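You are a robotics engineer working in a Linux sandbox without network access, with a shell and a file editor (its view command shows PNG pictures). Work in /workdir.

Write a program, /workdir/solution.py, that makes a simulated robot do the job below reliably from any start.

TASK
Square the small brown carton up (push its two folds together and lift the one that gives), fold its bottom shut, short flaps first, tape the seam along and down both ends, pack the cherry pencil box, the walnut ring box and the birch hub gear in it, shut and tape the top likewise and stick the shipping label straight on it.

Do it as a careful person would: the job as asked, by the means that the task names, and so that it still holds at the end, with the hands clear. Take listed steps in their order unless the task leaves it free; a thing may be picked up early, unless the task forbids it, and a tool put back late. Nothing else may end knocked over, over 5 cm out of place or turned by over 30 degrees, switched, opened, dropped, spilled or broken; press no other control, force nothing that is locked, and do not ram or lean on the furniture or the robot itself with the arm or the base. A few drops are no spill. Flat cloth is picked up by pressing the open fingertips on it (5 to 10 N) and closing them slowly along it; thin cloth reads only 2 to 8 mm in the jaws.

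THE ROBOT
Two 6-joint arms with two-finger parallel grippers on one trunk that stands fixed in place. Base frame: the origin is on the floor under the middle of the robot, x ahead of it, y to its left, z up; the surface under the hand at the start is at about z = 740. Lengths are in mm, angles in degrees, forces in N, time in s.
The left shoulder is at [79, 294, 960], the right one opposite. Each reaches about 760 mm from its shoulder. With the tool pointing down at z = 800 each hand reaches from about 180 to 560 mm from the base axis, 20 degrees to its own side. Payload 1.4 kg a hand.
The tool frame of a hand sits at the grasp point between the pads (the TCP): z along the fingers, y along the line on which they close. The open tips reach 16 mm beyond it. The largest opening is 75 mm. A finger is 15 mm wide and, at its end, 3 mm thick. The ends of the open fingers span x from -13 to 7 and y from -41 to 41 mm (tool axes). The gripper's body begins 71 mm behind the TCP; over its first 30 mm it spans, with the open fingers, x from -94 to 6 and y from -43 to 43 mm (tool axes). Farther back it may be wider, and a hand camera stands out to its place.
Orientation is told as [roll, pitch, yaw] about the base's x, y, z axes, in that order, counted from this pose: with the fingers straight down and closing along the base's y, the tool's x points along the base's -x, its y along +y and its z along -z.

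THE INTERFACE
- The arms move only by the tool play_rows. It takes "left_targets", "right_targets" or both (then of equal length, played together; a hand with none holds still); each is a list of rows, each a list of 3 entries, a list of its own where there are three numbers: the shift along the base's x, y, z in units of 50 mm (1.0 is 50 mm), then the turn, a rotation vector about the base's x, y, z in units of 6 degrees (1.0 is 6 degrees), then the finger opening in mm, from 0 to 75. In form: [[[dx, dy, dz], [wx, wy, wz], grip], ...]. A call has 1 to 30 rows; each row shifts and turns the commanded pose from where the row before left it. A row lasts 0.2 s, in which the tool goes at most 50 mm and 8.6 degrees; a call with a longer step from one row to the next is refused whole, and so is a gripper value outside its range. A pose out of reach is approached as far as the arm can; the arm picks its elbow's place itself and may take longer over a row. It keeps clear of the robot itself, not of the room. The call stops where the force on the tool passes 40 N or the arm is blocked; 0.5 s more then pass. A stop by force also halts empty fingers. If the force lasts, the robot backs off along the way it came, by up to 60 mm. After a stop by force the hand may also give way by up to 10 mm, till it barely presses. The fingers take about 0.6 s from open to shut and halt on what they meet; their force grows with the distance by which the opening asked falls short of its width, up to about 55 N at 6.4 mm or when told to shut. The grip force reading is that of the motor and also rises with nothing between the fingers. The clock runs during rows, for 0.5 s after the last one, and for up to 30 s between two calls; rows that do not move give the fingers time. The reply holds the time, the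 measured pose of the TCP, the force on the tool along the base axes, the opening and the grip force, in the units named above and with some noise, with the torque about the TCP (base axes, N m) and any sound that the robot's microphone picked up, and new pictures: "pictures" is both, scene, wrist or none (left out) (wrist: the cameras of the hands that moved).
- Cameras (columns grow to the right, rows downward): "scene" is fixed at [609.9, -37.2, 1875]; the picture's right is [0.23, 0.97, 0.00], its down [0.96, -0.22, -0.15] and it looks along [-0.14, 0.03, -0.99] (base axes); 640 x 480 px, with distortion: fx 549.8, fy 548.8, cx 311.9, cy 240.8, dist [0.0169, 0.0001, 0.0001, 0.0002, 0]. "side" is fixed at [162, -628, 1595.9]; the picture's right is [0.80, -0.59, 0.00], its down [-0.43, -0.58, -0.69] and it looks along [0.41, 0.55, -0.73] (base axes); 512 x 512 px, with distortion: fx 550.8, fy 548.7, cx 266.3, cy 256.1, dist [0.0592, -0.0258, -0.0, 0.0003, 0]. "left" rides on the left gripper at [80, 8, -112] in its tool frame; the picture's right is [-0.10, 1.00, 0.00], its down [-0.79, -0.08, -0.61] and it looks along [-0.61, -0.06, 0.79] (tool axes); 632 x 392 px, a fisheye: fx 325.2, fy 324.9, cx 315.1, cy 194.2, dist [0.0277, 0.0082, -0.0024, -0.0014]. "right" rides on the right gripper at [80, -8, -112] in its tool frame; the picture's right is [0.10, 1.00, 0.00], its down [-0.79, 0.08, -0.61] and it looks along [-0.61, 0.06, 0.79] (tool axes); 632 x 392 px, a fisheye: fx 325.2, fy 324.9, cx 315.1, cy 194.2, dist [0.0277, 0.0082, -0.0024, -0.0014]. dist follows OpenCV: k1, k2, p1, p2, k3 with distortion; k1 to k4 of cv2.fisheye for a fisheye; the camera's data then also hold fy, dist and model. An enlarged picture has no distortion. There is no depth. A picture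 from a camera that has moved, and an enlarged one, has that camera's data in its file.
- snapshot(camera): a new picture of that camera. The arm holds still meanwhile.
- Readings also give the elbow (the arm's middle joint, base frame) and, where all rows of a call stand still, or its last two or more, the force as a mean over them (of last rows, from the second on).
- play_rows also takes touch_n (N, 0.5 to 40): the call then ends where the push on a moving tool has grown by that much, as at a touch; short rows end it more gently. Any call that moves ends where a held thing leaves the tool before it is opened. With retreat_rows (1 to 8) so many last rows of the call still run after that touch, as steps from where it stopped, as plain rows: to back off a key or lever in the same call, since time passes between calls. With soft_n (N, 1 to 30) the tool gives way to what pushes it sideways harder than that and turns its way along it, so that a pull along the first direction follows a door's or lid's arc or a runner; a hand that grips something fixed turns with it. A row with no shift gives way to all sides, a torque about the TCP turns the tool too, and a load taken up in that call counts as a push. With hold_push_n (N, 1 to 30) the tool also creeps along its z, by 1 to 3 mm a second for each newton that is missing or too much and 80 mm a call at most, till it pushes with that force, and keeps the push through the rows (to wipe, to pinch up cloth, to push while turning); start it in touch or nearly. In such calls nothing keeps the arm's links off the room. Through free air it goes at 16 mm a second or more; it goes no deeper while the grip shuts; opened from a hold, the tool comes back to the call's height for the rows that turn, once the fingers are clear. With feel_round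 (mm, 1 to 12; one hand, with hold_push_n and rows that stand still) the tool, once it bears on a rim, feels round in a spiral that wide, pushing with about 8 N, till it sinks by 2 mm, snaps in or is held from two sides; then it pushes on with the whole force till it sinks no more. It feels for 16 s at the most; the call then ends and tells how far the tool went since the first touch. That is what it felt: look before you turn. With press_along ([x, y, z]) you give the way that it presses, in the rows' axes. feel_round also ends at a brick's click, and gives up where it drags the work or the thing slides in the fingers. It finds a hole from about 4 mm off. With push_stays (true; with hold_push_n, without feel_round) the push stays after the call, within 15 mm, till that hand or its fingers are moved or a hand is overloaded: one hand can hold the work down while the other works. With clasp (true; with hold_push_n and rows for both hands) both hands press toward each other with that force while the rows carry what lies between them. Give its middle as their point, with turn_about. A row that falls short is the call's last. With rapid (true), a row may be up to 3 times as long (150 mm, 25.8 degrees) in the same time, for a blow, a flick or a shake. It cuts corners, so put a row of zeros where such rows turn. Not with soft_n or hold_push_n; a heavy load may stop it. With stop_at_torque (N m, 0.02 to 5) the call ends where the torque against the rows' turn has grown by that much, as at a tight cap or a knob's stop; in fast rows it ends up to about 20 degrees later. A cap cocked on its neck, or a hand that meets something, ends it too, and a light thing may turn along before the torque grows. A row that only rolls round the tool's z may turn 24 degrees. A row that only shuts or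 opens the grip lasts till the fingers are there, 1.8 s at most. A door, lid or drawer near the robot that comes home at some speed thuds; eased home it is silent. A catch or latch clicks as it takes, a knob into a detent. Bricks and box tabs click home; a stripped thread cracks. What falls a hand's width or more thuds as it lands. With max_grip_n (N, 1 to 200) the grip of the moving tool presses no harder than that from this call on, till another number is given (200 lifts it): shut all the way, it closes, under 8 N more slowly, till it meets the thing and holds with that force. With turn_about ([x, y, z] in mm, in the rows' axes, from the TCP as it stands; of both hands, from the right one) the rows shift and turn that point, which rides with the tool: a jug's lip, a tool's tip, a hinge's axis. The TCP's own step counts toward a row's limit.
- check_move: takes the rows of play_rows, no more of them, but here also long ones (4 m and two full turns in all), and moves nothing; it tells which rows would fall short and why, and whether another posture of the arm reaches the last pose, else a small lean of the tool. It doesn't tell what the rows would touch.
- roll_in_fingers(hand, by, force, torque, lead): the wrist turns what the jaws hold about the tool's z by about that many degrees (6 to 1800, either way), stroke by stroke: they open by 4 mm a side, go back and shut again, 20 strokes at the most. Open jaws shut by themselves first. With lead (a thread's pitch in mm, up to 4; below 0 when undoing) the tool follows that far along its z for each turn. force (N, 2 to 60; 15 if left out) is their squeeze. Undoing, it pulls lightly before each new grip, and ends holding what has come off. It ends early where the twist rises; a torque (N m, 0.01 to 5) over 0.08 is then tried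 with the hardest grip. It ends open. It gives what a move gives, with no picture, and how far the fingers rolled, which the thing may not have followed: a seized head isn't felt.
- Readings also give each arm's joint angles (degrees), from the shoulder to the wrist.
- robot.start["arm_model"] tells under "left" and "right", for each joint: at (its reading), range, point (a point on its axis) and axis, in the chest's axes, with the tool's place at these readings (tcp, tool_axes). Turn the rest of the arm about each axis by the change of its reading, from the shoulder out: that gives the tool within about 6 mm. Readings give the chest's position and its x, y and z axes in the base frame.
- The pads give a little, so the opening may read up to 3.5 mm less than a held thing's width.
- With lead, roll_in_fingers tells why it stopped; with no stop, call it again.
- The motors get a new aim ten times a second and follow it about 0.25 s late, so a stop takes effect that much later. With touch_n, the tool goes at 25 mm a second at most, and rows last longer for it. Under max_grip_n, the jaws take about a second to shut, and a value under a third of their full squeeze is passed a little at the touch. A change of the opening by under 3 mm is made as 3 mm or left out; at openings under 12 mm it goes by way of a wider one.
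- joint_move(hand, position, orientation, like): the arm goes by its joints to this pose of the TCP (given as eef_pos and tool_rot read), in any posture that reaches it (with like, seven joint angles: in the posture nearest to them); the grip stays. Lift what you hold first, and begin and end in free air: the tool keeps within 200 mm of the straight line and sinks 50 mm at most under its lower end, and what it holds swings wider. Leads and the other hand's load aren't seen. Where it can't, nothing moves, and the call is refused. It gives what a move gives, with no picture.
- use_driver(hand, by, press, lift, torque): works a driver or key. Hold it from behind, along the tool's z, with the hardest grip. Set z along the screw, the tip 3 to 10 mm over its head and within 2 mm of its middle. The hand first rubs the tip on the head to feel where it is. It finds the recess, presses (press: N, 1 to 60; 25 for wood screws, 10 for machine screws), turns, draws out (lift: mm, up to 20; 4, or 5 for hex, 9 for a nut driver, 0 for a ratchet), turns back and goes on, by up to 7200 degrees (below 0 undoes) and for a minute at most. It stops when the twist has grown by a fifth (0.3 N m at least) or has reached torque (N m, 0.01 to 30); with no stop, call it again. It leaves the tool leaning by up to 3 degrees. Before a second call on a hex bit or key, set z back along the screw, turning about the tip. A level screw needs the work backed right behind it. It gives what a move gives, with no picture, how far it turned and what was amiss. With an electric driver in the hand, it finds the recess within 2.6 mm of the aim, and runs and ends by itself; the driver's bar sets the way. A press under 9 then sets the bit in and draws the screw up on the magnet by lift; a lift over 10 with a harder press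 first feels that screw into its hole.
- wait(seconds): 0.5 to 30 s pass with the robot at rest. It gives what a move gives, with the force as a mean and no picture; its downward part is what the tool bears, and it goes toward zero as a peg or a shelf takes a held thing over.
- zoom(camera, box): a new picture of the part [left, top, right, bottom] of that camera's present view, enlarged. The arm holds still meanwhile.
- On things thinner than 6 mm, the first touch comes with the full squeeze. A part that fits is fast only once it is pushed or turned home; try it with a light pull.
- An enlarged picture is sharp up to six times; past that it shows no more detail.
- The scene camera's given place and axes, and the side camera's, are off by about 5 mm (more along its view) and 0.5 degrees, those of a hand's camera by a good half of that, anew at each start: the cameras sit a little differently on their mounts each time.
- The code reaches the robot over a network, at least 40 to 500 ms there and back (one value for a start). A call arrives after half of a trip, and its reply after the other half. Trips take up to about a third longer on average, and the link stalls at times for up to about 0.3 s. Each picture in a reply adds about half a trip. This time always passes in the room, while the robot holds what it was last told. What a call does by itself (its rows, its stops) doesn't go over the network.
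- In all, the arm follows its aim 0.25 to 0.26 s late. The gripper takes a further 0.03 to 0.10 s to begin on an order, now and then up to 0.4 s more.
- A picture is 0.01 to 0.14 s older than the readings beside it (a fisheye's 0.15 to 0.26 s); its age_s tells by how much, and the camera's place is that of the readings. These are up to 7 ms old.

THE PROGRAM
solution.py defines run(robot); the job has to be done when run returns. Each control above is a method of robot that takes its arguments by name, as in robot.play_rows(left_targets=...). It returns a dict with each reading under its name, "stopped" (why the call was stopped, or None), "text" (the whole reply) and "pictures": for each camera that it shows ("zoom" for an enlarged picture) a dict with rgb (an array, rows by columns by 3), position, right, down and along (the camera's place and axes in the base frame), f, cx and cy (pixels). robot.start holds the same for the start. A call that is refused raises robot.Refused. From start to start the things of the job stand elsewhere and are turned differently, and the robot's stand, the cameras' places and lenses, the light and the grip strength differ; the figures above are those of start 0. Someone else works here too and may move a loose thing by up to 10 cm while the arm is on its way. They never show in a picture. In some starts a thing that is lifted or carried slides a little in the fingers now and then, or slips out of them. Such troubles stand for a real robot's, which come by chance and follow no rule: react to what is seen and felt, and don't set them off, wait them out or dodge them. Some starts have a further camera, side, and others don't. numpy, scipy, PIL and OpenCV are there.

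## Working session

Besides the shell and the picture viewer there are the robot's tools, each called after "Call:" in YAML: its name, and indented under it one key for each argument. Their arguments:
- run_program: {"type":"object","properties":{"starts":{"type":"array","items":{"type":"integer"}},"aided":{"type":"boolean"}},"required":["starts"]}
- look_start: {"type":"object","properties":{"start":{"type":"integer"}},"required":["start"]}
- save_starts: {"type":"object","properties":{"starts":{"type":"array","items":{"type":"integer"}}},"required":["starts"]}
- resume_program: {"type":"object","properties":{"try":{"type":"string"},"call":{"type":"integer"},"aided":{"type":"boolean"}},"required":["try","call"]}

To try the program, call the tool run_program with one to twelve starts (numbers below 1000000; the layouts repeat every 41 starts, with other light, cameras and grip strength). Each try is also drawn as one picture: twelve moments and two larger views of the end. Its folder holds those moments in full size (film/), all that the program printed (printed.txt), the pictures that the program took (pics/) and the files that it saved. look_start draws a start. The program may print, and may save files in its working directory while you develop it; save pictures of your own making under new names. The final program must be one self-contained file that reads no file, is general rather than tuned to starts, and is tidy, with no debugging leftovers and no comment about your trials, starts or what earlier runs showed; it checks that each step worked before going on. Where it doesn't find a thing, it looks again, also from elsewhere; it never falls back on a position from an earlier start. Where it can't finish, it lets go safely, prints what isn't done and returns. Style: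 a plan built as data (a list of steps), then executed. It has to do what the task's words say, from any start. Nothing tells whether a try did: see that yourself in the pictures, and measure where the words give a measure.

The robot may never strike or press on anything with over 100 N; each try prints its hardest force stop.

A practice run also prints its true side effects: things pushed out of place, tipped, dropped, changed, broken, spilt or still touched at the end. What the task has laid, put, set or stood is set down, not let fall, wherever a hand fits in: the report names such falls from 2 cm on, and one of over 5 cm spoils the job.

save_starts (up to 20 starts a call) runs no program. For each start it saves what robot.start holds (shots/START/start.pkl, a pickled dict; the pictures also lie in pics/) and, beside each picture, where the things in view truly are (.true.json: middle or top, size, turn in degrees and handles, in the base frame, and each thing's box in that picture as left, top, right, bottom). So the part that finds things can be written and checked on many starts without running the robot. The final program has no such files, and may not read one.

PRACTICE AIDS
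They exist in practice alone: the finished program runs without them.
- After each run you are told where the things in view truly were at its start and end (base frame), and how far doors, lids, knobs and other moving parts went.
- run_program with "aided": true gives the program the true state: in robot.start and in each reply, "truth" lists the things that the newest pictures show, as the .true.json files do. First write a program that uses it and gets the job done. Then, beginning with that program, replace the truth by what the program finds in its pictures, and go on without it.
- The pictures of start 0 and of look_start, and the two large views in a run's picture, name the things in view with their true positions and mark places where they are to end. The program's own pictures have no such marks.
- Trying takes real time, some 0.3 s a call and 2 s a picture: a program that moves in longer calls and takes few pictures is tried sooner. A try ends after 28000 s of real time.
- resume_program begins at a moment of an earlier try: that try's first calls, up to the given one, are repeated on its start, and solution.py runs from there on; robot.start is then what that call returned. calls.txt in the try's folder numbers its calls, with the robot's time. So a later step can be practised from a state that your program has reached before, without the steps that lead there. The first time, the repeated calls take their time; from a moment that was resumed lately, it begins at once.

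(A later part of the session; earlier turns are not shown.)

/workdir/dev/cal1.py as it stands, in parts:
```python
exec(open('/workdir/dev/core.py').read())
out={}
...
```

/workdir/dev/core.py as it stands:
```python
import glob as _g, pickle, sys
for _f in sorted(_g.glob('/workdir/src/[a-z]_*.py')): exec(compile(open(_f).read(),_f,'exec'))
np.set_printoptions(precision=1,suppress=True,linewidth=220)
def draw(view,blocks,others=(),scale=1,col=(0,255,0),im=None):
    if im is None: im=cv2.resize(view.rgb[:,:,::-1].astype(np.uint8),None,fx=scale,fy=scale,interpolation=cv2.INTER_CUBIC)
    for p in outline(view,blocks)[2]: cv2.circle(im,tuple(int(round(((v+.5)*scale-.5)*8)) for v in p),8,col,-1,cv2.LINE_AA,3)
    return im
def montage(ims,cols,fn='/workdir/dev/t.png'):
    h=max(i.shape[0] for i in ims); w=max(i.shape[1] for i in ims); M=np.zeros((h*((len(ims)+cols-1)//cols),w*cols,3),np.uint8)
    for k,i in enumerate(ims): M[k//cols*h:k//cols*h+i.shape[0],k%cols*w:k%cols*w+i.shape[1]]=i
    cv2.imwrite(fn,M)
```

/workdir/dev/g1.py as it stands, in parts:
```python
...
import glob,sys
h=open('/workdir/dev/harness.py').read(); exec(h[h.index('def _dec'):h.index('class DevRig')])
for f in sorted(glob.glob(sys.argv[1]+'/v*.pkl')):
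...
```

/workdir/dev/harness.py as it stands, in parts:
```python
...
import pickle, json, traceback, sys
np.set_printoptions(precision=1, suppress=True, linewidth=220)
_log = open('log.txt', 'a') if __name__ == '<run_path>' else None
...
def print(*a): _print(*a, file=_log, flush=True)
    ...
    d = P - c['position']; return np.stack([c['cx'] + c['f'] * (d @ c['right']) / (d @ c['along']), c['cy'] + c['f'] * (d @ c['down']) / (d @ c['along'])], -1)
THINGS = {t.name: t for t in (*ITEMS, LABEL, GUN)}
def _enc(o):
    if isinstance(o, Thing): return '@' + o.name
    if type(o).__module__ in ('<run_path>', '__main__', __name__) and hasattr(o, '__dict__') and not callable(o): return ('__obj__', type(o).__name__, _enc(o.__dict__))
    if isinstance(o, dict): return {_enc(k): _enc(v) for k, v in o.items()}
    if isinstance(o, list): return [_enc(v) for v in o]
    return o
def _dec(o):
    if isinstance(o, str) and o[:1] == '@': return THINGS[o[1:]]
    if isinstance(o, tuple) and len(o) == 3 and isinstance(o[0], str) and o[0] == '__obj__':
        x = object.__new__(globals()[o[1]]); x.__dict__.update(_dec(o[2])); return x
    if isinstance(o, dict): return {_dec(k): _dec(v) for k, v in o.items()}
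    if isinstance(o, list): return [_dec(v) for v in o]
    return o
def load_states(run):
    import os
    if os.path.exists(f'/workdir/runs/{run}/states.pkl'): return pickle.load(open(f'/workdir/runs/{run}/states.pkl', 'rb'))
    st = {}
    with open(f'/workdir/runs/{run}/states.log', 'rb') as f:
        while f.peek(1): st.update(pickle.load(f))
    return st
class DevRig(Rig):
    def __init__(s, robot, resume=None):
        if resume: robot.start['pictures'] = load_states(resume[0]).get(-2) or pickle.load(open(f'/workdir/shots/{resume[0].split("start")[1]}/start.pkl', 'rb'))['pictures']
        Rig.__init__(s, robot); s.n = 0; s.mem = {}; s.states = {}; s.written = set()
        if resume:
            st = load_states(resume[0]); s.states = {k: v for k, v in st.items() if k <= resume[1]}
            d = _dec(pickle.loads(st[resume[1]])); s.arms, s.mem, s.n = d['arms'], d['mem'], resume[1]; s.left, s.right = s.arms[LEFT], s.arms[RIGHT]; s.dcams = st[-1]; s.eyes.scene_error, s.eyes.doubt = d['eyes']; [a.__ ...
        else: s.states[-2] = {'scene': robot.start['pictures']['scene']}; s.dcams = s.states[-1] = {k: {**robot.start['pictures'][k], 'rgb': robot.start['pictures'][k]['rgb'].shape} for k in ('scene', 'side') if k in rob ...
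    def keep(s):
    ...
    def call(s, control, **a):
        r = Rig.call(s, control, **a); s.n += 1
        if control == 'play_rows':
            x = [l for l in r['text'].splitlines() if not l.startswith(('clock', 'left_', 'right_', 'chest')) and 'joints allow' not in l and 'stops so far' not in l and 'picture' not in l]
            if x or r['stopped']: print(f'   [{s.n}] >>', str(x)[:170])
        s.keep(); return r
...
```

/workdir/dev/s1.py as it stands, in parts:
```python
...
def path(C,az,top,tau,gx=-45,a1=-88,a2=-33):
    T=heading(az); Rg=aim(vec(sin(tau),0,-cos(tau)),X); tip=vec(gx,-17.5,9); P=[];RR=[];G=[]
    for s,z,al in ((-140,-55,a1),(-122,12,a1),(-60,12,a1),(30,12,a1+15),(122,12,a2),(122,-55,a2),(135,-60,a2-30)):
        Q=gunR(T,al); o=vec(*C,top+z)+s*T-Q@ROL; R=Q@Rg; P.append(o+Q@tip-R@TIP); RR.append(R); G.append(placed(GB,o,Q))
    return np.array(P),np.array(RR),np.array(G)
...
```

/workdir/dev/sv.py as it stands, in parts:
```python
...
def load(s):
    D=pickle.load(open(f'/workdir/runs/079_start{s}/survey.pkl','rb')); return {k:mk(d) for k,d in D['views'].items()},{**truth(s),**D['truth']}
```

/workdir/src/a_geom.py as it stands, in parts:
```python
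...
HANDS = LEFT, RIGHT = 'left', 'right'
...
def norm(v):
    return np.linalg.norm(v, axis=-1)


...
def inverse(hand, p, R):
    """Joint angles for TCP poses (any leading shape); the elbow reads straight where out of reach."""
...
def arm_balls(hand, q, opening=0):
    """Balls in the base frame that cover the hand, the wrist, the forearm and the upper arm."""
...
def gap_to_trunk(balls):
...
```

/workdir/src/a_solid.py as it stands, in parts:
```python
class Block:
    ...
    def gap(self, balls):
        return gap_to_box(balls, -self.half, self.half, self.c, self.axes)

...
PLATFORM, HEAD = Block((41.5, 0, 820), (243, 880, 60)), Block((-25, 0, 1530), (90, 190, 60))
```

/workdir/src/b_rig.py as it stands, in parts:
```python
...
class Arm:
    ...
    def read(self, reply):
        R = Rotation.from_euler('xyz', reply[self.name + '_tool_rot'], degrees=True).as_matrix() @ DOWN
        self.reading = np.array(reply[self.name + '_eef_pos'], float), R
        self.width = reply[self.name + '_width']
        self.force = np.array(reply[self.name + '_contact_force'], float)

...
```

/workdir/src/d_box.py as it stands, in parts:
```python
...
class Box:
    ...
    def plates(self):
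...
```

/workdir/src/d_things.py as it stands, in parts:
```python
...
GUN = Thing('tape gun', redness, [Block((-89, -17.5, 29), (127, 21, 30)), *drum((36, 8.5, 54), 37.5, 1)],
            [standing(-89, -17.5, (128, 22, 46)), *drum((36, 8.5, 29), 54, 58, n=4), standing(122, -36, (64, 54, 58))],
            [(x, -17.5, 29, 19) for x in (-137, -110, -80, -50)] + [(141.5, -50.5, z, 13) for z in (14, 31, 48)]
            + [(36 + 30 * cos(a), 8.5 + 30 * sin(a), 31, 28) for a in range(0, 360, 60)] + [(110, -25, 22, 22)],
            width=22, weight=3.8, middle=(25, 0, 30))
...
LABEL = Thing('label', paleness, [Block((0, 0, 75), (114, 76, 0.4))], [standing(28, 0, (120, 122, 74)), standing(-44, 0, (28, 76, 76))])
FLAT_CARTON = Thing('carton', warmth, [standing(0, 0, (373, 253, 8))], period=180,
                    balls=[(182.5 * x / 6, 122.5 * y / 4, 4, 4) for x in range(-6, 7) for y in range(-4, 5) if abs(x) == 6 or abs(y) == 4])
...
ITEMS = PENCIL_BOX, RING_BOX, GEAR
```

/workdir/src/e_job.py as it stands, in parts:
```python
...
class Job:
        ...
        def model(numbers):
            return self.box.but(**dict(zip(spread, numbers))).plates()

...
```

```bash
cd /workdir; cat > dev/fv.py <<'E'
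# view the pictures of a logged fit: fv.py run call [call..]
exec(open('/workdir/dev/core.py').read())
import os,re
src=open('/workdir/dev/harness.py').read(); exec(src[src.index('THINGS ='):src.index('class DevRig')])
def loadfit(run,n):
    for k in 'ft':
        fn=f'/workdir/runs/{run}/{k}{n:03d}.pkl'
        if os.path.exists(fn): break
    d=_dec(pickle.load(open(fn,'rb'))); vs=[]
    for v in d['views']:
        x=object.__new__(View); x.__dict__.update(v); x.rgb=x.rgb.astype(np.float32); vs.append(x)
    d['views']=vs; return d
ALL={t.name:t for t in (*ITEMS,LABEL,GUN,FLAT_CARTON)}
if __name__=='__main__':
    ims=[]
    for n in map(int,sys.argv[2:]):
        d=loadfit(sys.argv[1],n); blocks=d['box'].plates() if 'box' in d else ALL[d['thing']].model(d['place'])
        for v in d['views']:
            im=draw(v,blocks); im[v.hidden>0]=(im[v.hidden>0]*(1,1,.7)+(0,0,60)).astype(np.uint8); cv2.putText(im,str(n),(5,25),0,.8,(0,255,255),2); ims.append(cv2.resize(im,None,fx=.8,fy=.8,interpolation=cv2.INTER_AREA))
    montage(ims,min(3,len(ims)) if len(ims)!=4 else 2)
E
python3 dev/fv.py 081_start9 65 47
```

```text
(no output)
```

View /workdir/dev/t.png

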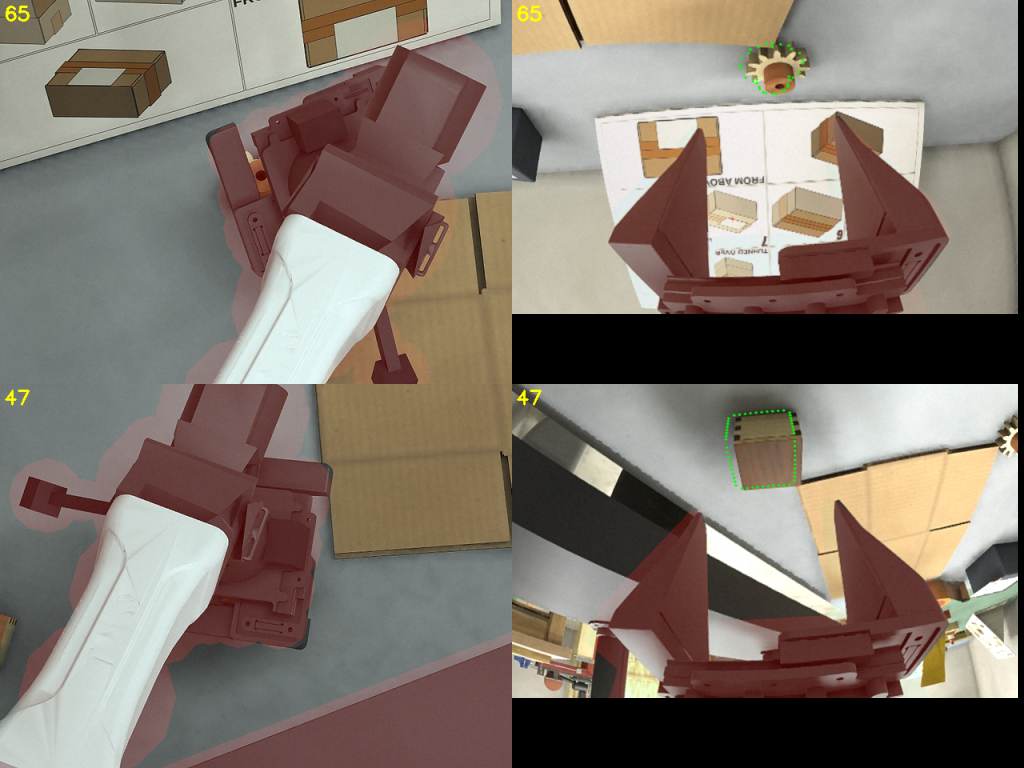

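```bash
cd /workdir; sed -i 's/linewidth=220)/linewidth=220, formatter={"float_kind": lambda v: f"{v:.1f}".replace(".0", "")})/' dev/harness.py; lg(){ sed 's/  */ /g; s/\[ /[/g; s/ \]/]/g' runs/$1/log.txt | awk -v a="$2" -v b="$3" '{if(match($0,/^(== )?\[[0-9]+\]/)){n=$0; sub(/^(== )?\[/,"",n); sub(/\].*/,"",n); cur=n+0} if(cur>=a&&cur<=b)print}' | cut -c1-${4:-190}; }; declare -f lg > dev/lg.sh; echo 'cd /workdir; lg "$@"' >> dev/lg.sh; chmod +x dev/lg.sh; bash dev/lg.sh 081_start22 70 125; echo; bash dev/lg.sh 081_start18 195 210
```

```text
== [70] 5 open the flat carton t=136.3
[76] fit True [439.8 -23.5 -90.1 2. 0. 0. 0. 0.] d=[0. 0.7 -0. 0.] cnt=[[232, 195], [101, 95], [101, 96]] |s|=2.3 err [-5.1 -0.5 -0.5] -0.1 tips [1. 1.6 0.4] [-0.2 -2.8 -0.5]
 C [445.0, 52.0, 742.0] yaw -90.0 tilt 0 bbf=0 fbf=0 lbf=0 rbf=-0 btf=0 ltf=0 rtf=-0 bw=178 lw=2 rw=2
[81] fit True [439.3 -23.3 -90.1 2. 0. 0. 0. 0.] d=[-0.5 0.1 0. 0.] cnt=[[205, 185], [89, 85], [74, 67]] |s|=1.7 err [-5.6 -0.4 -0.5] -0.1 tips [0.2 0.1 -0.4] [0.1 -0.2 0.3]
 C [445.0, 52.0, 742.0] yaw -90.0 tilt 0 bbf=0 fbf=0 lbf=0 rbf=-0 btf=0 ltf=0 rtf=-0 bw=178 lw=2 rw=2
touch left 6.050254734500072
touch right -2.4990913222607105
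[87] pushed t=159.7
 l p=[438.8 173.8 737.] e=[0.1 -2.1 -0.1] er=[-0.2 0. -0.4] F=[1. 8.4 21.2] w=0.0 q=[9 46 99 32 68 9]
 r p=[442.4 -202.2 746.] e=[3.4 1.2 2.] er=[0.4 -0.4 0.] F=[4.5 -22.5 6.5] w=0.0 q=[14 49 86 44 90 14]
[89] up t=165.6
 l p=[438.7 173.8 737.] e=[-0. -2.1 -0.1] er=[-0.5 0. -0.4] F=[0.8 9.3 21.3] w=0.0 q=[9 46 99 32 68 9]
 r p=[438.2 -170.6 876.6] e=[-1. -102.4 4.1] er=[-20.6 -0.3 -0.1] F=[4.2 -19.2 8.] w=0.0 q=[24 44 67 62 75 25]
[96] fit True [438.2 -14.6 -91.1 2.4 0.1 -0.3 0.3 0.1] d=[-1.1 -8.1 -1. -23.6] cnt=[[229, 193], [104, 85], [120, 99]] |s|=3.3 err [-4.4 -0.7 -0.5] -0.1 tips [0.1 0. 0.] [1.5 0.4 -0.5]
 C [444.0, 61.0, 742.0] yaw -91.0 tilt 0 fbf=0 lbf=0 rbf=-0 btf=0 ftf=-0 ltf=0 rtf=-0 bw=178 lw=2 rw=2
Could not open the flat carton: the carton stayed flat.
[102] fit True [438.1 -14.8 -91.1 2.2 0.1 -0.3 0.3 0.1] d=[-0.1 -0.1 -0. -0.1] cnt=[[234, 198]] |s|=0.2 err [-4.5 -0.8 -0.5] -0.1 tips [-0.1 0. 0.] [-0. 0. -0.]
 C [444.0, 61.0, 742.0] yaw -91.0 tilt 0 bbf=0 fbf=0 lbf=0 rbf=-0 rtf=-0 bw=178 lw=2 rw=2
[108] fit True [437.9 -14.7 -91.1 2.2 0.1 -0.3 0.3 0.1] d=[-0.1 0.1 -0. 0.] cnt=[[234, 198], [101, 97], [96, 92]] |s|=1.0 err [-4.6 -0.8 -0.5] -0.1 tips [0.1 -0.3 0.2] [1. -0.1 0.5]
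 C [444.0, 61.0, 742.0] yaw -91.0 tilt 0 bbf=0 fbf=0 lbf=0 rbf=-0 btf=0 ltf=0 rtf=-0 bw=178 lw=2 rw=2
[113] fit True [437.9 -15.9 -91.2 2.2 0.1 -0.3 0.3 0.1] d=[-0. -1.2 -0.1 0.] cnt=[[204, 185], [91, 87], [75, 75]] |s|=1.7 err [-4.5 -2. -0.5] -0.2 tips [0.2 0.1 -0.2] [-0.1 0.3 -0.5]
 C [444.0, 61.0, 742.0] yaw -91.0 tilt 0 bbf=0 fbf=0 lbf=0 rbf=-0 btf=0 ltf=0 rtf=-0 bw=178 lw=2 rw=2
touch left 4.624788945444266
touch right -1.8571747999255876
[119] pushed t=210.8
 l p=[443.1 185.3 736.7] e=[0.8 0. -1.2] er=[0.6 -0.1 -0.2] F=[1.4 7. 21.9] w=0.0 q=[7 46 98 34 68 6]
 r p=[434. -191.1 744.7] e=[-0.1 4.8 0.7] er=[1.5 0.1 -0.2] F=[-1.2 -18. 1.5] w=0.0 q=[15 49 87 43 90 16]
[121] up t=216.5
 l p=[442.8 185.1 736.7] e=[0.6 -0.3 -1.2] er=[0.2 -0.1 -0.4] F=[-1.2 9. 22.5] w=0.0 q=[7 46 98 34 68 6]
 r p=[437. -57. 875.8] e=[-0. -0.3 3.4] er=[0. -0.3 0.1] F=[5.3 0.8 0.9] w=0.0 q=[25 44 67 61 76 28]

[196] fit True [445. 40.8 -91.3 2. 0. 0. 0. 0.] d=[0.2 0.4 0. 0.] cnt=[[239, 204], [101, 97], [98, 92]] |s|=1.2 err [-3.3 -1.3 -0.5] -0.3 tips [0.3 -0.1 -0.7] [-0.2 -1.2 -1.]
 C [450.0, 117.0, 742.0] yaw -91.0 tilt 0 bbf=0 fbf=0 lbf=0 rbf=0 btf=0 ltf=0 rtf=0 bw=178 lw=2 rw=2
[201] fit True [445.4 41. -91.3 2. 0. 0. 0. 0.] d=[0.4 0.2 -0. 0.] cnt=[[236, 203], [89, 89], [71, 64]] |s|=1.9 err [-2.9 -1.1 -0.5] -0.3 tips [-0.8 0. -0.3] [0. 0.1 0.1]
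 C [450.0, 117.0, 742.0] yaw -91.0 tilt 0 bbf=0 fbf=0 lbf=0 rbf=0 btf=0 ltf=0 rtf=0 bw=178 lw=2 rw=2
touch left 1.956459136523108
touch right 0.509626930190052
[207] pushed t=410.4
 l p=[449.9 242.7 741.3] e=[0.5 1. 1.4] er=[0.2 0.2 -0.1] F=[2.5 7.7 20.4] w=0.0 q=[-1 53 86 42 68 -2]
 r p=[443. -134.9 746.4] e=[1.6 4. 2.4] er=[1. -0. -0.] F=[0.3 -19.5 2.1] w=0.0 q=[21 50 84 45 90 22]
 [208] >> ['stops so far: 1', 'stopped in row 4 (right hand): the arm was blocked (hand on something outside); the commanded pose is now the measured one']
Could not open the flat carton: the move was cut short: stopped in row 4 (right hand): the arm was blocked (hand on something outside); the commanded pose is now the measured one.
 [209] >> ['stops so far: 1']
 [210] >> ['stops so far: 1']
 [211] >> ['stops so far: 1']
 [212] >> ['stops so far: 1']
 [213] >> ['stops so far: 1']
 [214] >> ['stops so far: 1']
 [215] >> ['stops so far: 1']
 [216] >> ['stops so far: 1']
```

```bash
cd /workdir; bash dev/lg.sh 081_start22 150 260 | grep -v "^ [lr] p=.*xxx"; ls runs/081_start22/pics | tail -12
```

```text
[152] fit True [406.6 5.2 -75.4 29.7 0.4 0.1 -0.3 -3.6] d=[-1.1 2.1 -0.3 0.2] cnt=[[320, 310], [63, 60], [69, 68]] |s|=1.8 err [-3.3 -0.6 0.5] -0.4 tips [-0.7 1. -1.7] [0.8 -0.7 1.2]
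 C [356.0, 59.0, 866.0] yaw -75.0 tilt 90 bbf=-4 fbf=0 lbf=0 rbf=0 ftf=1 ltf=-1 rtf=1 bw=151 lw=29 rw=29
[154] squeezed t=278.7
 l p=[397.2 96.9 846.7] e=[9.5 12.8 3.9] er=[-0.1 -1.2 3.9] F=[-6. 13.5 3.] w=0.0 q=[44 9 132 7 117 57]
 r p=[466.7 -74.1 840.2] e=[8.2 -17. -2.7] er=[-1.2 0.3 -2.5] F=[8.4 -8.4 0.4] w=0.0 q=[26 27 109 6 72 -1]
 C [346.0, -23.0, 870.0] yaw -111.0 tilt 92 bbf=-4 lbf=7 rbf=1 btf=4 ftf=1 ltf=-1 rtf=1 bw=45 lw=135 rw=135
[161] fit True [405.1 4.9 -97.5 93.7 1.6 0.3 0.7 -4.6] d=[-1.6 -0.3 0.2 5.7] cnt=[[320, 302], [76, 67], [69, 46]] |s|=2.8 err [-4.3 -0. 0.5] -0.5 tips [0.6 -0.4 0.1] [-0.3 -1.5 -0.6]
 C [333.0, 10.0, 866.0] yaw -97.0 tilt 90 bbf=-4 fbf=1 lbf=2 rbf=1 btf=1 ltf=-1 rtf=1 bw=86 lw=94 rw=94
== [161] 8 crease the right short flap t=None
[166] fit True [404.7 4.7 -97.6 93.7 1.7 0.4 0.9 -4.8] d=[-0.4 -0.3 -0.1 -0.] cnt=[[235, 215], [89, 73]] |s|=1.5 err [-4.6 -0. 0.5] -0.6 tips [-0.1 -0.1 0.] [-0.7 1.1 -1.]
 C [333.0, 10.0, 866.0] yaw -97.0 tilt 90 bbf=-4 fbf=1 lbf=2 rbf=1 btf=1 ftf=1 rtf=1 bw=86 lw=94 rw=94
[168] pinch t=300.1
 r p=[409.1 -105.5 958.9] e=[-0.9 1.4 -0.1] er=[0.1 0. 0.1] F=[0.1 2.8 2.] w=2.5 q=[42 0 122 13 126 30]
 C [381.0, -123.0, 878.0] yaw -31.0 tilt 91 bbf=-4 fbf=1 lbf=1 rbf=-6 btf=1 ftf=1 rtf=1 bw=95 lw=85 rw=85
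 C [384.0, -114.0, 870.0] yaw -23.0 tilt 85 bbf=-11 fbf=8 lbf=1 rbf=50 btf=1 ftf=-10 rtf=1 bw=102 lw=78 rw=78
== [176] 9 crease the left short flap t=316.7
[180] fit True [421.9 -68. -28. 82.4 1.6 24.5 1.2 -7.2] d=[-10.1 -13. 11. -11.3] cnt=[[214, 204], [76, 72]] |s|=4.1 err [-4.4 -0.3 0.5] 0.0 tips [0.2 0. 0.] [-0.9 0.4 0.3]
 C [382.0, -130.0, 866.0] yaw -28.0 tilt 90 bbf=-7 fbf=1 lbf=1 rbf=22 btf=0 ftf=1 ltf=-1 bw=98 lw=82 rw=82
[182] pinch t=325.8
 r p=[336.9 0.1 958.9] e=[0.7 0.1 -0.1] er=[-0.2 -0.1 -0.2] F=[-1.2 -2.4 0.4] w=2.5 q=[45 -1 119 15 82 -5]
 C [375.0, -107.0, 874.0] yaw -38.0 tilt 91 bbf=-7 fbf=1 lbf=-6 rbf=22 btf=0 ftf=1 ltf=-1 bw=98 lw=82 rw=82
 C [386.0, -107.0, 868.0] yaw -44.0 tilt 88 bbf=-7 fbf=-2 lbf=53 rbf=22 btf=1 ftf=-1 ltf=-1 bw=94 lw=86 rw=86
== [190] 10 turn the tape gun for the taping t=339.3
[194] tape gun True [434.2 -450.2 10.8] d=[-0.3 0.6 0.2] cnt=[[55, 53], [81, 81]] |s|=1.3 true [439.0, -449.0, 769.0] 10.0
[198] tape gun True [434.5 -448.9 10.5] d=[0.3 1.2 -0.3] cnt=[[41, 32], [87, 87]] |s|=1.2 true [439.0, -449.0, 769.0] 10.0
[201] grip t=361.4
 r p=[378.3 -479.2 749.3] e=[-0.3 -2.1 1.3] er=[-0.2 -0.1 -0.2] F=[-0.8 0.2 4.3] w=21.7 q=[-35 28 130 -3 68 -40]
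== [209] 11 fold the bottom's short flaps in t=376.2
[215] fit True [428.5 -56.8 -42.1 84.5 23.4 24.8 -1.2 -7.4] d=[-3.5 -1.8 -3.1 2.] cnt=[[213, 202], [119, 115], [125, 95]] |s|=2.6 err [-4.9 -0.5 0.5] -0.1 tips [-2.1 1.4 -0.9] [-1. -0.7 0.]
 C [377.0, -108.0, 866.0] yaw -42.0 tilt 90 bbf=-7 fbf=-2 lbf=22 rbf=22 btf=1 ltf=-1 rtf=1 bw=95 lw=85 rw=85
[217] 92 t=394.9
 l p=[391.8 -28.8 915.6] e=[4.1 -0.9 -1.4] er=[0.3 -0.8 0.4] F=[0.1 -0.6 5.] w=0.0 q=[50 17 101 29 97 -2]
 r p=[474.2 -85.8 907.9] e=[-5.4 -9.6 -8.8] er=[-2.3 1.7 -0.2] F=[-5.9 -1.8 0.4] w=0.0 q=[22 38 69 60 59 -66]
 C [381.0, -106.0, 866.0] yaw -41.0 tilt 90 bbf=-7 fbf=-2 lbf=96 rbf=104 btf=2 ltf=-1 rtf=1 bw=93 lw=87 rw=87
[219] 156 t=398.1
 l p=[357.8 2.1 852.1] e=[-10.5 8.8 -7.9] er=[2.3 2.2 -0.] F=[-2.3 1.7 0.9] w=0.0 q=[49 30 89 46 94 0]
 r p=[471. -76.7 911.5] e=[-8.5 -0.5 -5.2] er=[-0.9 2.1 0.1] F=[-0.4 1. -0.1] w=0.0 q=[22 38 69 60 59 -66]
 C [374.0, -93.0, 866.0] yaw -43.0 tilt 90 bbf=-7 fbf=-2 lbf=163 rbf=102 ftf=0 ltf=-1 rtf=1 bw=93 lw=87 rw=87
== [222] 12 fold the bottom's near long flap over them t=403.3
[226] fit True [424. -38.7 -43.2 88.4 88.6 90.2 -1.2 -7.6] d=[-4.5 18. -1.1 4.] cnt=[[233, 188], [126, 120]] |s|=2.0 err [-5.8 -0.1 0.5] -0.2 tips [-0.9 -0.6 -0.6] [0.1 0. 0.]
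 C [376.0, -93.0, 866.0] yaw -43.0 tilt 90 bbf=-7 fbf=-1 lbf=98 rbf=98 btf=2 ftf=0 rtf=1 bw=93 lw=87 rw=87
[228] pinch t=412.8
 l p=[424.1 75.7 968.] e=[2.5 -1.4 3.4] er=[-0.6 -0.7 -0.] F=[-2.7 0.5 0.1] w=2.8 q=[25 -8 134 -4 71 -3]
[232] far t=421.2
 l p=[389.7 36.5 943.6] e=[1.7 -4.8 4.8] er=[-1.2 -0.1 -0.2] F=[-1.1 -0.5 6.6] w=2.8 q=[61 8 149 -48 134 -53]
 r p=[475.1 -117. 1021.3] e=[-1.5 -2.1 -0.1] er=[-0.3 -0. -0.5] F=[5.2 1.7 3.1] w=0.0 q=[20 20 74 61 65 -78]
 C [380.0, -96.0, 867.0] yaw -43.0 tilt 89 bbf=62 fbf=-7 lbf=88 rbf=89 btf=2 ftf=-1 ltf=-1 bw=93 lw=87 rw=87
[237] fit True [430. -42.9 -42.9 87.7 89.1 86.9 -7.4 62.8] d=[6. -4.1 0.3 -0.7] cnt=[[221, 219], [148, 125]] |s|=2.1 err [-4.2 -0.8 -0.5] 0.1 tips [-0.3 0.3 0.] [-2.9 -0.4 -1.3]
 C [380.0, -96.0, 867.0] yaw -43.0 tilt 89 bbf=62 fbf=-7 lbf=88 rbf=89 btf=2 ftf=-1 ltf=-1 bw=93 lw=87 rw=87
[239] near (25, 63) t=431.6
 l p=[400.5 45.2 942.9] e=[6.2 8.9 4.1] er=[-1. -0.6 2.8] F=[2.4 9.8 3.6] w=2.8 q=[61 9 147 -48 134 -53]
 r p=[389.3 -97.4 981.6] e=[-2.4 -17.6 0.4] er=[-3.3 0.3 -1.5] F=[-8.5 -11.3 4.2] w=0.0 q=[23 13 93 48 60 -11]
 C [404.0, -85.0, 866.0] yaw -37.0 tilt 90 bbf=62 fbf=-4 lbf=88 rbf=89 btf=2 ftf=-5 ltf=-1 bw=93 lw=87 rw=87
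[241] near (50, 46) t=433.9
 l p=[409.2 58.6 955.6] e=[9.3 16.2 5.2] er=[2.1 -2.3 4.] F=[2.5 5.4 -0.2] w=2.8 q=[55 -1 143 -27 122 -37]
 r p=[405.8 -81.7 944.5] e=[-6.2 -19.4 -18.8] er=[-5.1 2.9 -1.6] F=[-7.7 -6.2 0.5] w=0.0 q=[23 19 91 43 58 -9]
 C [417.0, -79.0, 870.0] yaw -34.0 tilt 91 bbf=50 fbf=9 lbf=87 rbf=88 btf=2 ftf=-1 ltf=-1 bw=91 lw=89 rw=89
Could not fold the bottom's near long flap over them: the near flap does not give.
== GAVE UP
262_left.json
262_left.png
270_scene.json
270_scene.png
273_zoom.json
273_zoom.png
274_right.json
274_right.png
277_scene.json
277_scene.png
279_scene.json
279_scene.png
```

```bash
cd /workdir; bash dev/lg.sh 081_start36 205 295
```

```text
== [211] 11 fold the bottom's short flaps in t=366.1
[217] fit True [428.9 -56.1 -42.3 84.4 25. 24.5 -1.2 -8.3] d=[-3.1 -1.1 -3.3 2.8] cnt=[[200, 199], [126, 119], [129, 85]] |s|=2.1 err [-1.8 0.5 0.5] -0.3 tips [-1.1 1. -0.5] [-2.1 -0.3 -0.9]
 C [374.0, -108.0, 866.0] yaw -42.0 tilt 90 bbf=-8 fbf=-1 lbf=22 rbf=23 ftf=2 ltf=-1 rtf=1 bw=96 lw=84 rw=84
[219] 92 t=382.5
 l p=[393.2 -27.3 917.7] e=[5. -0.1 0.7] er=[-0.2 -1.5 0.6] F=[1.1 -0.3 6.7] w=0.0 q=[48 19 98 30 96 -4]
 r p=[472.1 -86.5 911.7] e=[-7.9 -10.8 -5.] er=[-2. 1.9 -0.8] F=[-3.9 -2.2 2.1] w=0.0 q=[21 35 73 59 59 -66]
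 C [380.0, -109.0, 866.0] yaw -42.0 tilt 90 bbf=-8 fbf=-2 lbf=90 rbf=99 ftf=-0 ltf=-1 rtf=1 bw=93 lw=87 rw=87
[221] 156 t=385.3
 l p=[362. 0.4 855.5] e=[-6.9 6.2 -4.6] er=[1.8 1. -0.1] F=[-1.4 2.5 0.2] w=0.0 q=[47 32 86 47 94 -2]
 r p=[471.1 -82.1 910.2] e=[-8.9 -6.3 -6.5] er=[-1.4 2.1 -0.3] F=[-6.3 -3.3 2.3] w=0.0 q=[21 35 73 59 59 -66]
 C [379.0, -106.0, 866.0] yaw -42.0 tilt 90 bbf=-8 fbf=-2 lbf=165 rbf=100 ftf=-0 ltf=-1 rtf=1 bw=93 lw=87 rw=87
== [224] 12 fold the bottom's near long flap over them t=390.1
[228] fit True [429.1 -49.5 -41.9 86.4 88.4 90. -1.4 -9.2] d=[0.2 6.7 0.4 2.] cnt=[[206, 189], [95, 81]] |s|=1.7 err [-5.4 1.9 0.5] 0.1 tips [-1.2 -1.2 0.2] [0.1 -0.2 0.]
 C [380.0, -105.0, 866.0] yaw -42.0 tilt 90 bbf=-8 fbf=-1 lbf=98 rbf=99 btf=2 ftf=-0 rtf=1 bw=93 lw=87 rw=87
[230] pinch t=398.7
 l p=[428.3 65.3 964.9] e=[1.3 -0.1 0.5] er=[-0.2 -0.4 0.3] F=[-2.4 2.1 -0.6] w=2.5 q=[25 -4 128 -3 71 -1]
[234] far t=406.6
 l p=[391.9 21.4 942.9] e=[-1.5 -6.4 4.1] er=[-1.7 0.1 -1.1] F=[-1.6 0.3 6.5] w=2.8 q=[60 12 142 -46 134 -53]
 r p=[482.3 -122.7 1020.9] e=[-1. 0.7 -0.5] er=[0.3 0.4 -0.2] F=[4.1 1.1 1.4] w=0.0 q=[17 19 75 63 63 -81]
 C [379.0, -109.0, 867.0] yaw -43.0 tilt 88 bbf=60 fbf=-9 lbf=88 rbf=89 btf=1 ftf=-2 ltf=-1 bw=92 lw=88 rw=88
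[239] fit True [431.4 -55.4 -43.1 88.7 88.7 86.2 -1.6 61.5] d=[2.3 -5.9 -1.2 2.3] cnt=[[202, 172], [94, 66]] |s|=2.4 err [-1. -0.1 -0.5] -0.1 tips [-0.1 0.4 0.] [-3.1 -0.4 -1.3]
 C [379.0, -110.0, 867.0] yaw -43.0 tilt 88 bbf=60 fbf=-10 lbf=88 rbf=89 btf=1 ftf=-2 ltf=-1 bw=92 lw=88 rw=88
[241] near (25, 63) t=415.7
 l p=[400. 31.4 943.3] e=[4.9 6.6 4.5] er=[-1.7 -0.9 2.1] F=[3.8 8.9 4.3] w=2.5 q=[60 12 142 -46 133 -54]
 r p=[388.5 -110.2 979.1] e=[-5.4 -17.1 -2.1] er=[-3.2 1.2 -1.7] F=[-11.4 -11.1 2.9] w=0.0 q=[20 10 96 49 59 -14]
 C [401.0, -96.0, 866.0] yaw -36.0 tilt 88 bbf=61 fbf=-6 lbf=88 rbf=89 btf=1 ftf=-6 ltf=-1 bw=93 lw=87 rw=87
[243] near (50, 46) t=417.6
 l p=[407. 47. 953.6] e=[6.3 16.2 3.2] er=[2.2 -2.3 3.9] F=[2.9 5.3 0.3] w=2.8 q=[54 2 139 -26 121 -37]
 r p=[410.9 -90.2 950.1] e=[-3.4 -14.5 -13.2] er=[-3.1 2. -1.3] F=[-5.4 -6.5 2.4] w=0.0 q=[20 15 95 44 57 -12]
 C [409.0, -86.0, 870.0] yaw -34.0 tilt 90 bbf=50 fbf=9 lbf=88 rbf=88 btf=1 ftf=-0 ltf=-1 bw=92 lw=88 rw=88
[245] near (93, 44) t=419.9
 l p=[410.9 52.3 955.4] e=[9.4 20.6 3.9] er=[1.8 -2. 4.7] F=[1.1 3.5 0.] w=2.8 q=[54 1 138 -25 120 -35]
 r p=[416.7 -91.7 917.8] e=[-13.5 -15.4 -3.2] er=[-3.1 2.9 -1.1] F=[-4.9 -5.7 11.3] w=0.0 q=[17 21 99 35 52 -11]
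 C [416.0, -83.0, 870.0] yaw -33.0 tilt 90 bbf=48 fbf=9 lbf=88 rbf=88 ftf=-3 ltf=-1 rtf=1 bw=91 lw=89 rw=89
== [246] 13 fold the bottom's far long flap and hold both t=None
[254] fit True [457.6 -20.1 -30.9 91.4 89.8 89.8 90.3 32.1] d=[26.2 35.3 12.2 2.7] cnt=[[161, 122], [104, 59]] |s|=2.9 err [-1. -1.7 0.5] 1.1 tips [0.2 -2.2 2.2] [0.1 0.1 -0.]
 C [421.0, -85.0, 866.0] yaw -32.0 tilt 90 bbf=33 fbf=13 lbf=88 rbf=83 ftf=-2 ltf=-1 rtf=1 bw=89 lw=91 rw=91
[257] far 48 t=435.6
 l p=[413.9 2.1 943.6] e=[-24.8 -8.4 -22.3] er=[0.8 4.9 -2.5] F=[1. 1.1 1.8] w=25.7 q=[39 17 90 35 95 7]
 r p=[431.7 -78.9 859.2] e=[-31.9 -36. -64.7] er=[-12. 9. -1.8] F=[-4.5 -1.4 -1.] w=0.0 q=[20 29 87 37 53 -8]
 C [461.0, -44.0, 866.0] yaw -19.0 tilt 90 bbf=33 fbf=0 lbf=88 rbf=83 ftf=-2 ltf=-1 rtf=1 bw=89 lw=91 rw=91
[259] far 88 t=437.6
 l p=[414.6 6.3 905.6] e=[-15.6 10.1 -19.8] er=[2.6 3.9 0.1] F=[-0.4 0.5 4.6] w=25.7 q=[42 19 97 27 97 8]
 r p=[430.2 -79.8 858.7] e=[-33.4 -36.9 -65.2] er=[-12.3 9.3 -1.9] F=[-4.4 -1.6 0.] w=0.0 q=[20 29 87 37 53 -8]
 C [460.0, -46.0, 866.0] yaw -16.0 tilt 90 bbf=32 fbf=-2 lbf=110 rbf=83 btf=1 ftf=-0 ltf=-1 bw=89 lw=91 rw=91
[265] fit True [398.5 52.1 -9.5 92.2 89.8 89.8 91. 89.7] d=[-59.1 72.2 21.3 0.7] cnt=[[120, 99], [121, 38]] |s|=1.1 err [-0.4 0.3 0.5] 0.5 tips [0. 0. 0.] [0. 0. 0.]
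 C [389.0, -24.0, 866.0] yaw -10.0 tilt 90 bbf=32 fbf=-1 lbf=127 rbf=82 btf=1 ftf=0 ltf=-1 bw=88 lw=92 rw=92
[265] held t=None
 l p=[376.4 42.8 850.4] e=[-53.9 46.6 -72.7] er=[12.1 13.9 0.1] F=[0.6 -0.7 2.3] w=25.7 q=[42 19 97 26 97 8]
 r p=[457.3 -84.9 964.6] e=[1.5 -0.4 -1.8] er=[-0.2 -0.1 -0.2] F=[0.7 1.1 -2.2] w=0.0 q=[15 24 84 48 51 -14]
== [265] 14 take the tape gun t=None
[270] tape gun True [481.2 -565.3 27.5] d=[-0.2 -4.6 0.8] cnt=[[52, 48], [88, 88]] |s|=1.7 true [483.0, -565.0, 769.0] 27.0
[276] tape gun True [481.8 -563.8 27.5] d=[0.6 1.5 0.1] cnt=[[35, 32], [92, 86]] |s|=0.6 true [483.0, -565.0, 769.0] 27.0
[281] grip t=472.7
 r p=[448.2 -600.9 748.1] e=[0. 0.1 -0.9] er=[-0.1 -0. -0.] F=[0.1 -1.7 0.1] w=21.7 q=[-49 54 81 41 75 104]
== [282] 15 tape up the right end and along the bottom's seam t=475.3
Could not tape up the right end and along the bottom's seam: the right arm cannot reach there.
== GAVE UP
```

```bash
cd /workdir; python3 dev/fv.py 081_start22 226 237; bash dev/lg.sh 060_start22 125 156 | grep -E "^ C|^\[" | cut -c1-120 | head -30
```

```text
[128] fit True [428.6 -42. -40.4 88.1 89.2 86.3 -1.5 45.] d=[7.3 -0.5 1. -0.7] cnt=[[236, 205], [115, 99]] |s|=0.8 err [
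 C [381.0, -98.0, 866.0] yaw -40.0 tilt 90 bbf=44 fbf=-1 lbf=88 rbf=88 btf=2 ftf=-0 ltf=-1 bw=92 lw=88 rw=88
 C [383.0, -97.0, 867.0] yaw -39.0 tilt 90 bbf=45 fbf=26 lbf=88 rbf=88 btf=2 ftf=-0 ltf=-1 bw=92 lw=88 rw=88
 C [384.0, -98.0, 866.0] yaw -40.0 tilt 90 bbf=45 fbf=55 lbf=88 rbf=88 btf=2 ftf=-0 ltf=-1 bw=92 lw=88 rw=88
 C [384.0, -98.0, 866.0] yaw -40.0 tilt 90 bbf=45 fbf=79 lbf=89 rbf=89 btf=2 ftf=-0 ltf=-1 bw=92 lw=88 rw=88
 C [384.0, -98.0, 866.0] yaw -40.0 tilt 90 bbf=45 fbf=90 lbf=90 rbf=90 btf=2 ftf=-0 ltf=-1 bw=92 lw=88 rw=88
[145] fit True [429.9 -42.2 -40. 88.9 89.8 90. 90.3 22.3] d=[1.3 -0.2 0.4 0.8] cnt=[[139, 122], [105, 101]] |s|=1.1 err 
 C [383.0, -99.0, 866.0] yaw -40.0 tilt 90 bbf=24 fbf=90 lbf=90 rbf=90 btf=1 ftf=0 rtf=1 bw=93 lw=87 rw=87
 C [381.0, -101.0, 866.0] yaw -40.0 tilt 90 bbf=52 fbf=90 lbf=90 rbf=90 btf=-1 ftf=3 rtf=1 bw=93 lw=87 rw=87
 C [381.0, -101.0, 866.0] yaw -40.0 tilt 90 bbf=90 fbf=90 lbf=90 rbf=90 btf=-1 ftf=3 ltf=-1 bw=93 lw=87 rw=87
[156] fit True [430.2 -44.3 -39.9 87.5 89.8 89.9 91. 90.8] d=[0.3 -2.1 0.1 -1.3] cnt=[[163, 163], [138, 132]] |s|=2.2 er
 C [382.0, -101.0, 866.0] yaw -40.0 tilt 90 bbf=90 fbf=90 lbf=90 rbf=90 btf=-1 ftf=2 ltf=-1 bw=92 lw=88 rw=88
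```

View /workdir/dev/t.png

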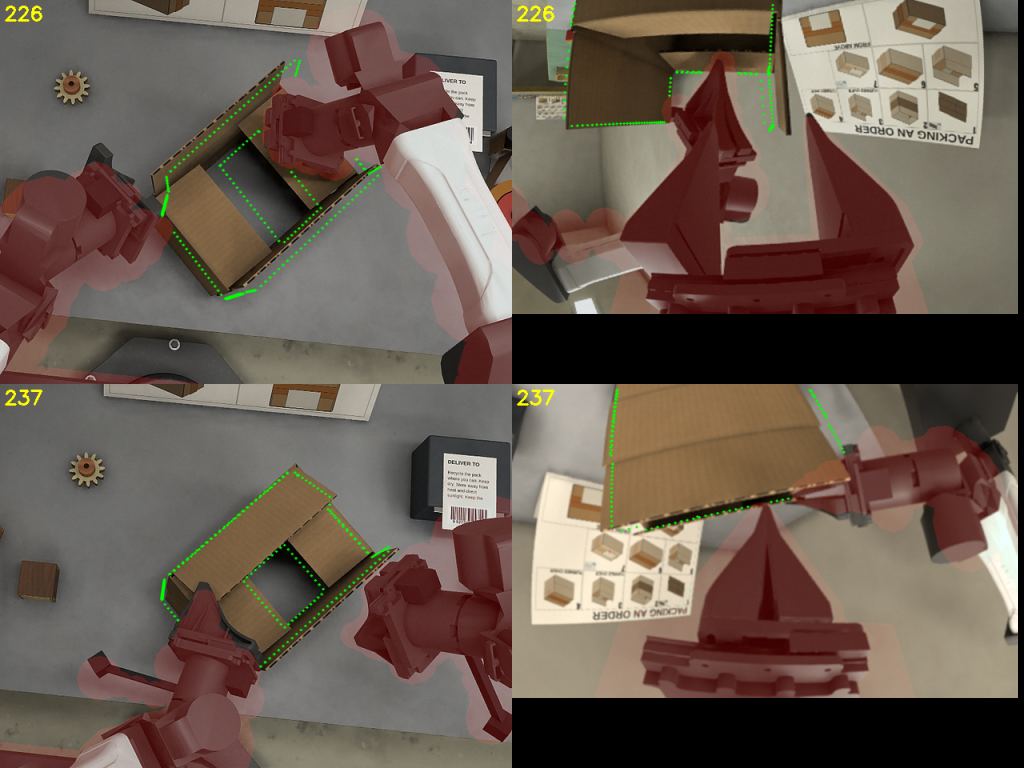

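```bash
cd /workdir; cat > dev/st.py <<'E'
exec(open('/workdir/dev/fv.py').read().split("if __name__")[0])
_S={}
def state(run,n):
    if run not in _S: _S[run]=load_states(run)
    return _dec(pickle.loads(_S[run][n]))
def rq(a): return inverse(a.name,*a.reading)
def pair(a,b):
    d=norm(a[:,None,:3]-b[None,:,:3])-a[:,None,3]-b[None,:,3]; return d
def armgap(ql,qr,gl=0,gr=0):
    d=pair(arm_balls(LEFT,ql,gl),arm_balls(RIGHT,qr,gr)); o=[]
    for nm,sl in (('Lhand-Rarm',np.s_[:30,30:]),('Larm-Rhand',np.s_[30:,:30]),('arm-arm',np.s_[30:,30:]),('hh',np.s_[:30,:30])):
        x=d[sl]; i,k=np.unravel_index(x.argmin(),x.shape); o.append(f'{nm} {x.min():.0f} ({i+(sl[0].start or 0)},{k+(sl[1].start or 0)})')
    return ' '.join(o)
E
cat > dev/o8.py <<'E'
exec(open('/workdir/dev/st.py').read())
for n in (179,183,192,204,208):
    a=state('081_start1',n)['arms'][LEFT]; q=rq(a); b=arm_balls(LEFT,q,a.width); g=[PLATFORM.gap(x[None]) for x in b]; print(n,q,gap_to_trunk(b),np.argmin(g),b[np.argmin(g)],np.sort(g)[:3])
for run,ns in (('081_start7',(357,358,359,360,361,362)),('081_start22',(217,219,220)),('081_start36',(219,221))):
  for n in ns:
    A=state(run,n)['arms']; print(run,n,rq(A[LEFT]),rq(A[RIGHT])); print('    read',armgap(rq(A[LEFT]),rq(A[RIGHT]))); print('    sent',armgap(*(inverse(h,*A[h].sent) for h in HANDS)))
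E
python3 dev/o8.py; bash dev/lg.sh 081_start7 349 367
```

```text
== [349] 11 fold the bottom's short flaps in t=571.5
[355] fit True [423.3 -59.9 -41.7 84.5 21.2 24.7 -1.1 -8.9] d=[-8.7 -4.9 -2.7 2.5] cnt=[[190, 183], [123, 115], [134, 118]] |s|=2.2 err [-0.7 1. 0.5] 0.3 tips [-1.4 1.5 -0.5] [-1.6 -0.4 -0.8
 C [368.0, -113.0, 866.0] yaw -42.0 tilt 90 bbf=-9 fbf=-1 lbf=22 rbf=23 btf=0 ltf=-1 rtf=1 bw=95 lw=85 rw=85
[357] 92 t=588.6
 l p=[391.4 -32.6 923.8] e=[9. -1.2 6.8] er=[-0.4 -1.7 1.] F=[1.5 -1.2 5.1] w=0.0 q=[49 20 96 30 97 -3]
 r p=[466.9 -88. 914.1] e=[-7.6 -9. -2.5] er=[-1.7 2.3 -0.6] F=[-4.3 -1.7 2.8] w=0.0 q=[20 36 71 60 59 -68]
 C [374.0, -110.0, 866.0] yaw -42.0 tilt 90 bbf=-9 fbf=-2 lbf=85 rbf=93 ftf=-1 ltf=-1 rtf=1 bw=93 lw=87 rw=87
 [359] >> ['left hand out of reach, approached as far as the arm can: row 9 (row 9: the arm would meet the other arm; short by 7.0 mm and 2.0 degrees)']
Could not fold the bottom's short flaps in: the move was cut short: out of reach.
 [362] >> ['right hand out of reach, approached as far as the arm can: row 1 (row 1: the arm would meet the other arm; short by 28.0 mm and 2.0 degrees)']
The right hand is not clear: the move was cut short: out of reach.
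== GAVE UPTraceback (most recent call last):
  File "/workdir/dev/o8.py", line 3, in <module>
    a=state('081_start1',n)['arms'][LEFT]; q=rq(a); b=arm_balls(LEFT,q,a.width); g=[PLATFORM.gap(x[None]) for x in b]; print(n,q,gap_to_trunk(b),np.argmin(g),b[np.argmin(g)],np.sort(g)[:3])
      ~~~~~^^^^^^^^^^^^^^^^
  File "<string>", line 5, in state
  File "<string>", line 12, in _dec
  File "<string>", line 12, in _dec
  File "<string>", line 12, in _dec
  [Previous line repeated 1 more time]
  File "<string>", line 9, in _dec
KeyError: 'placard'
```

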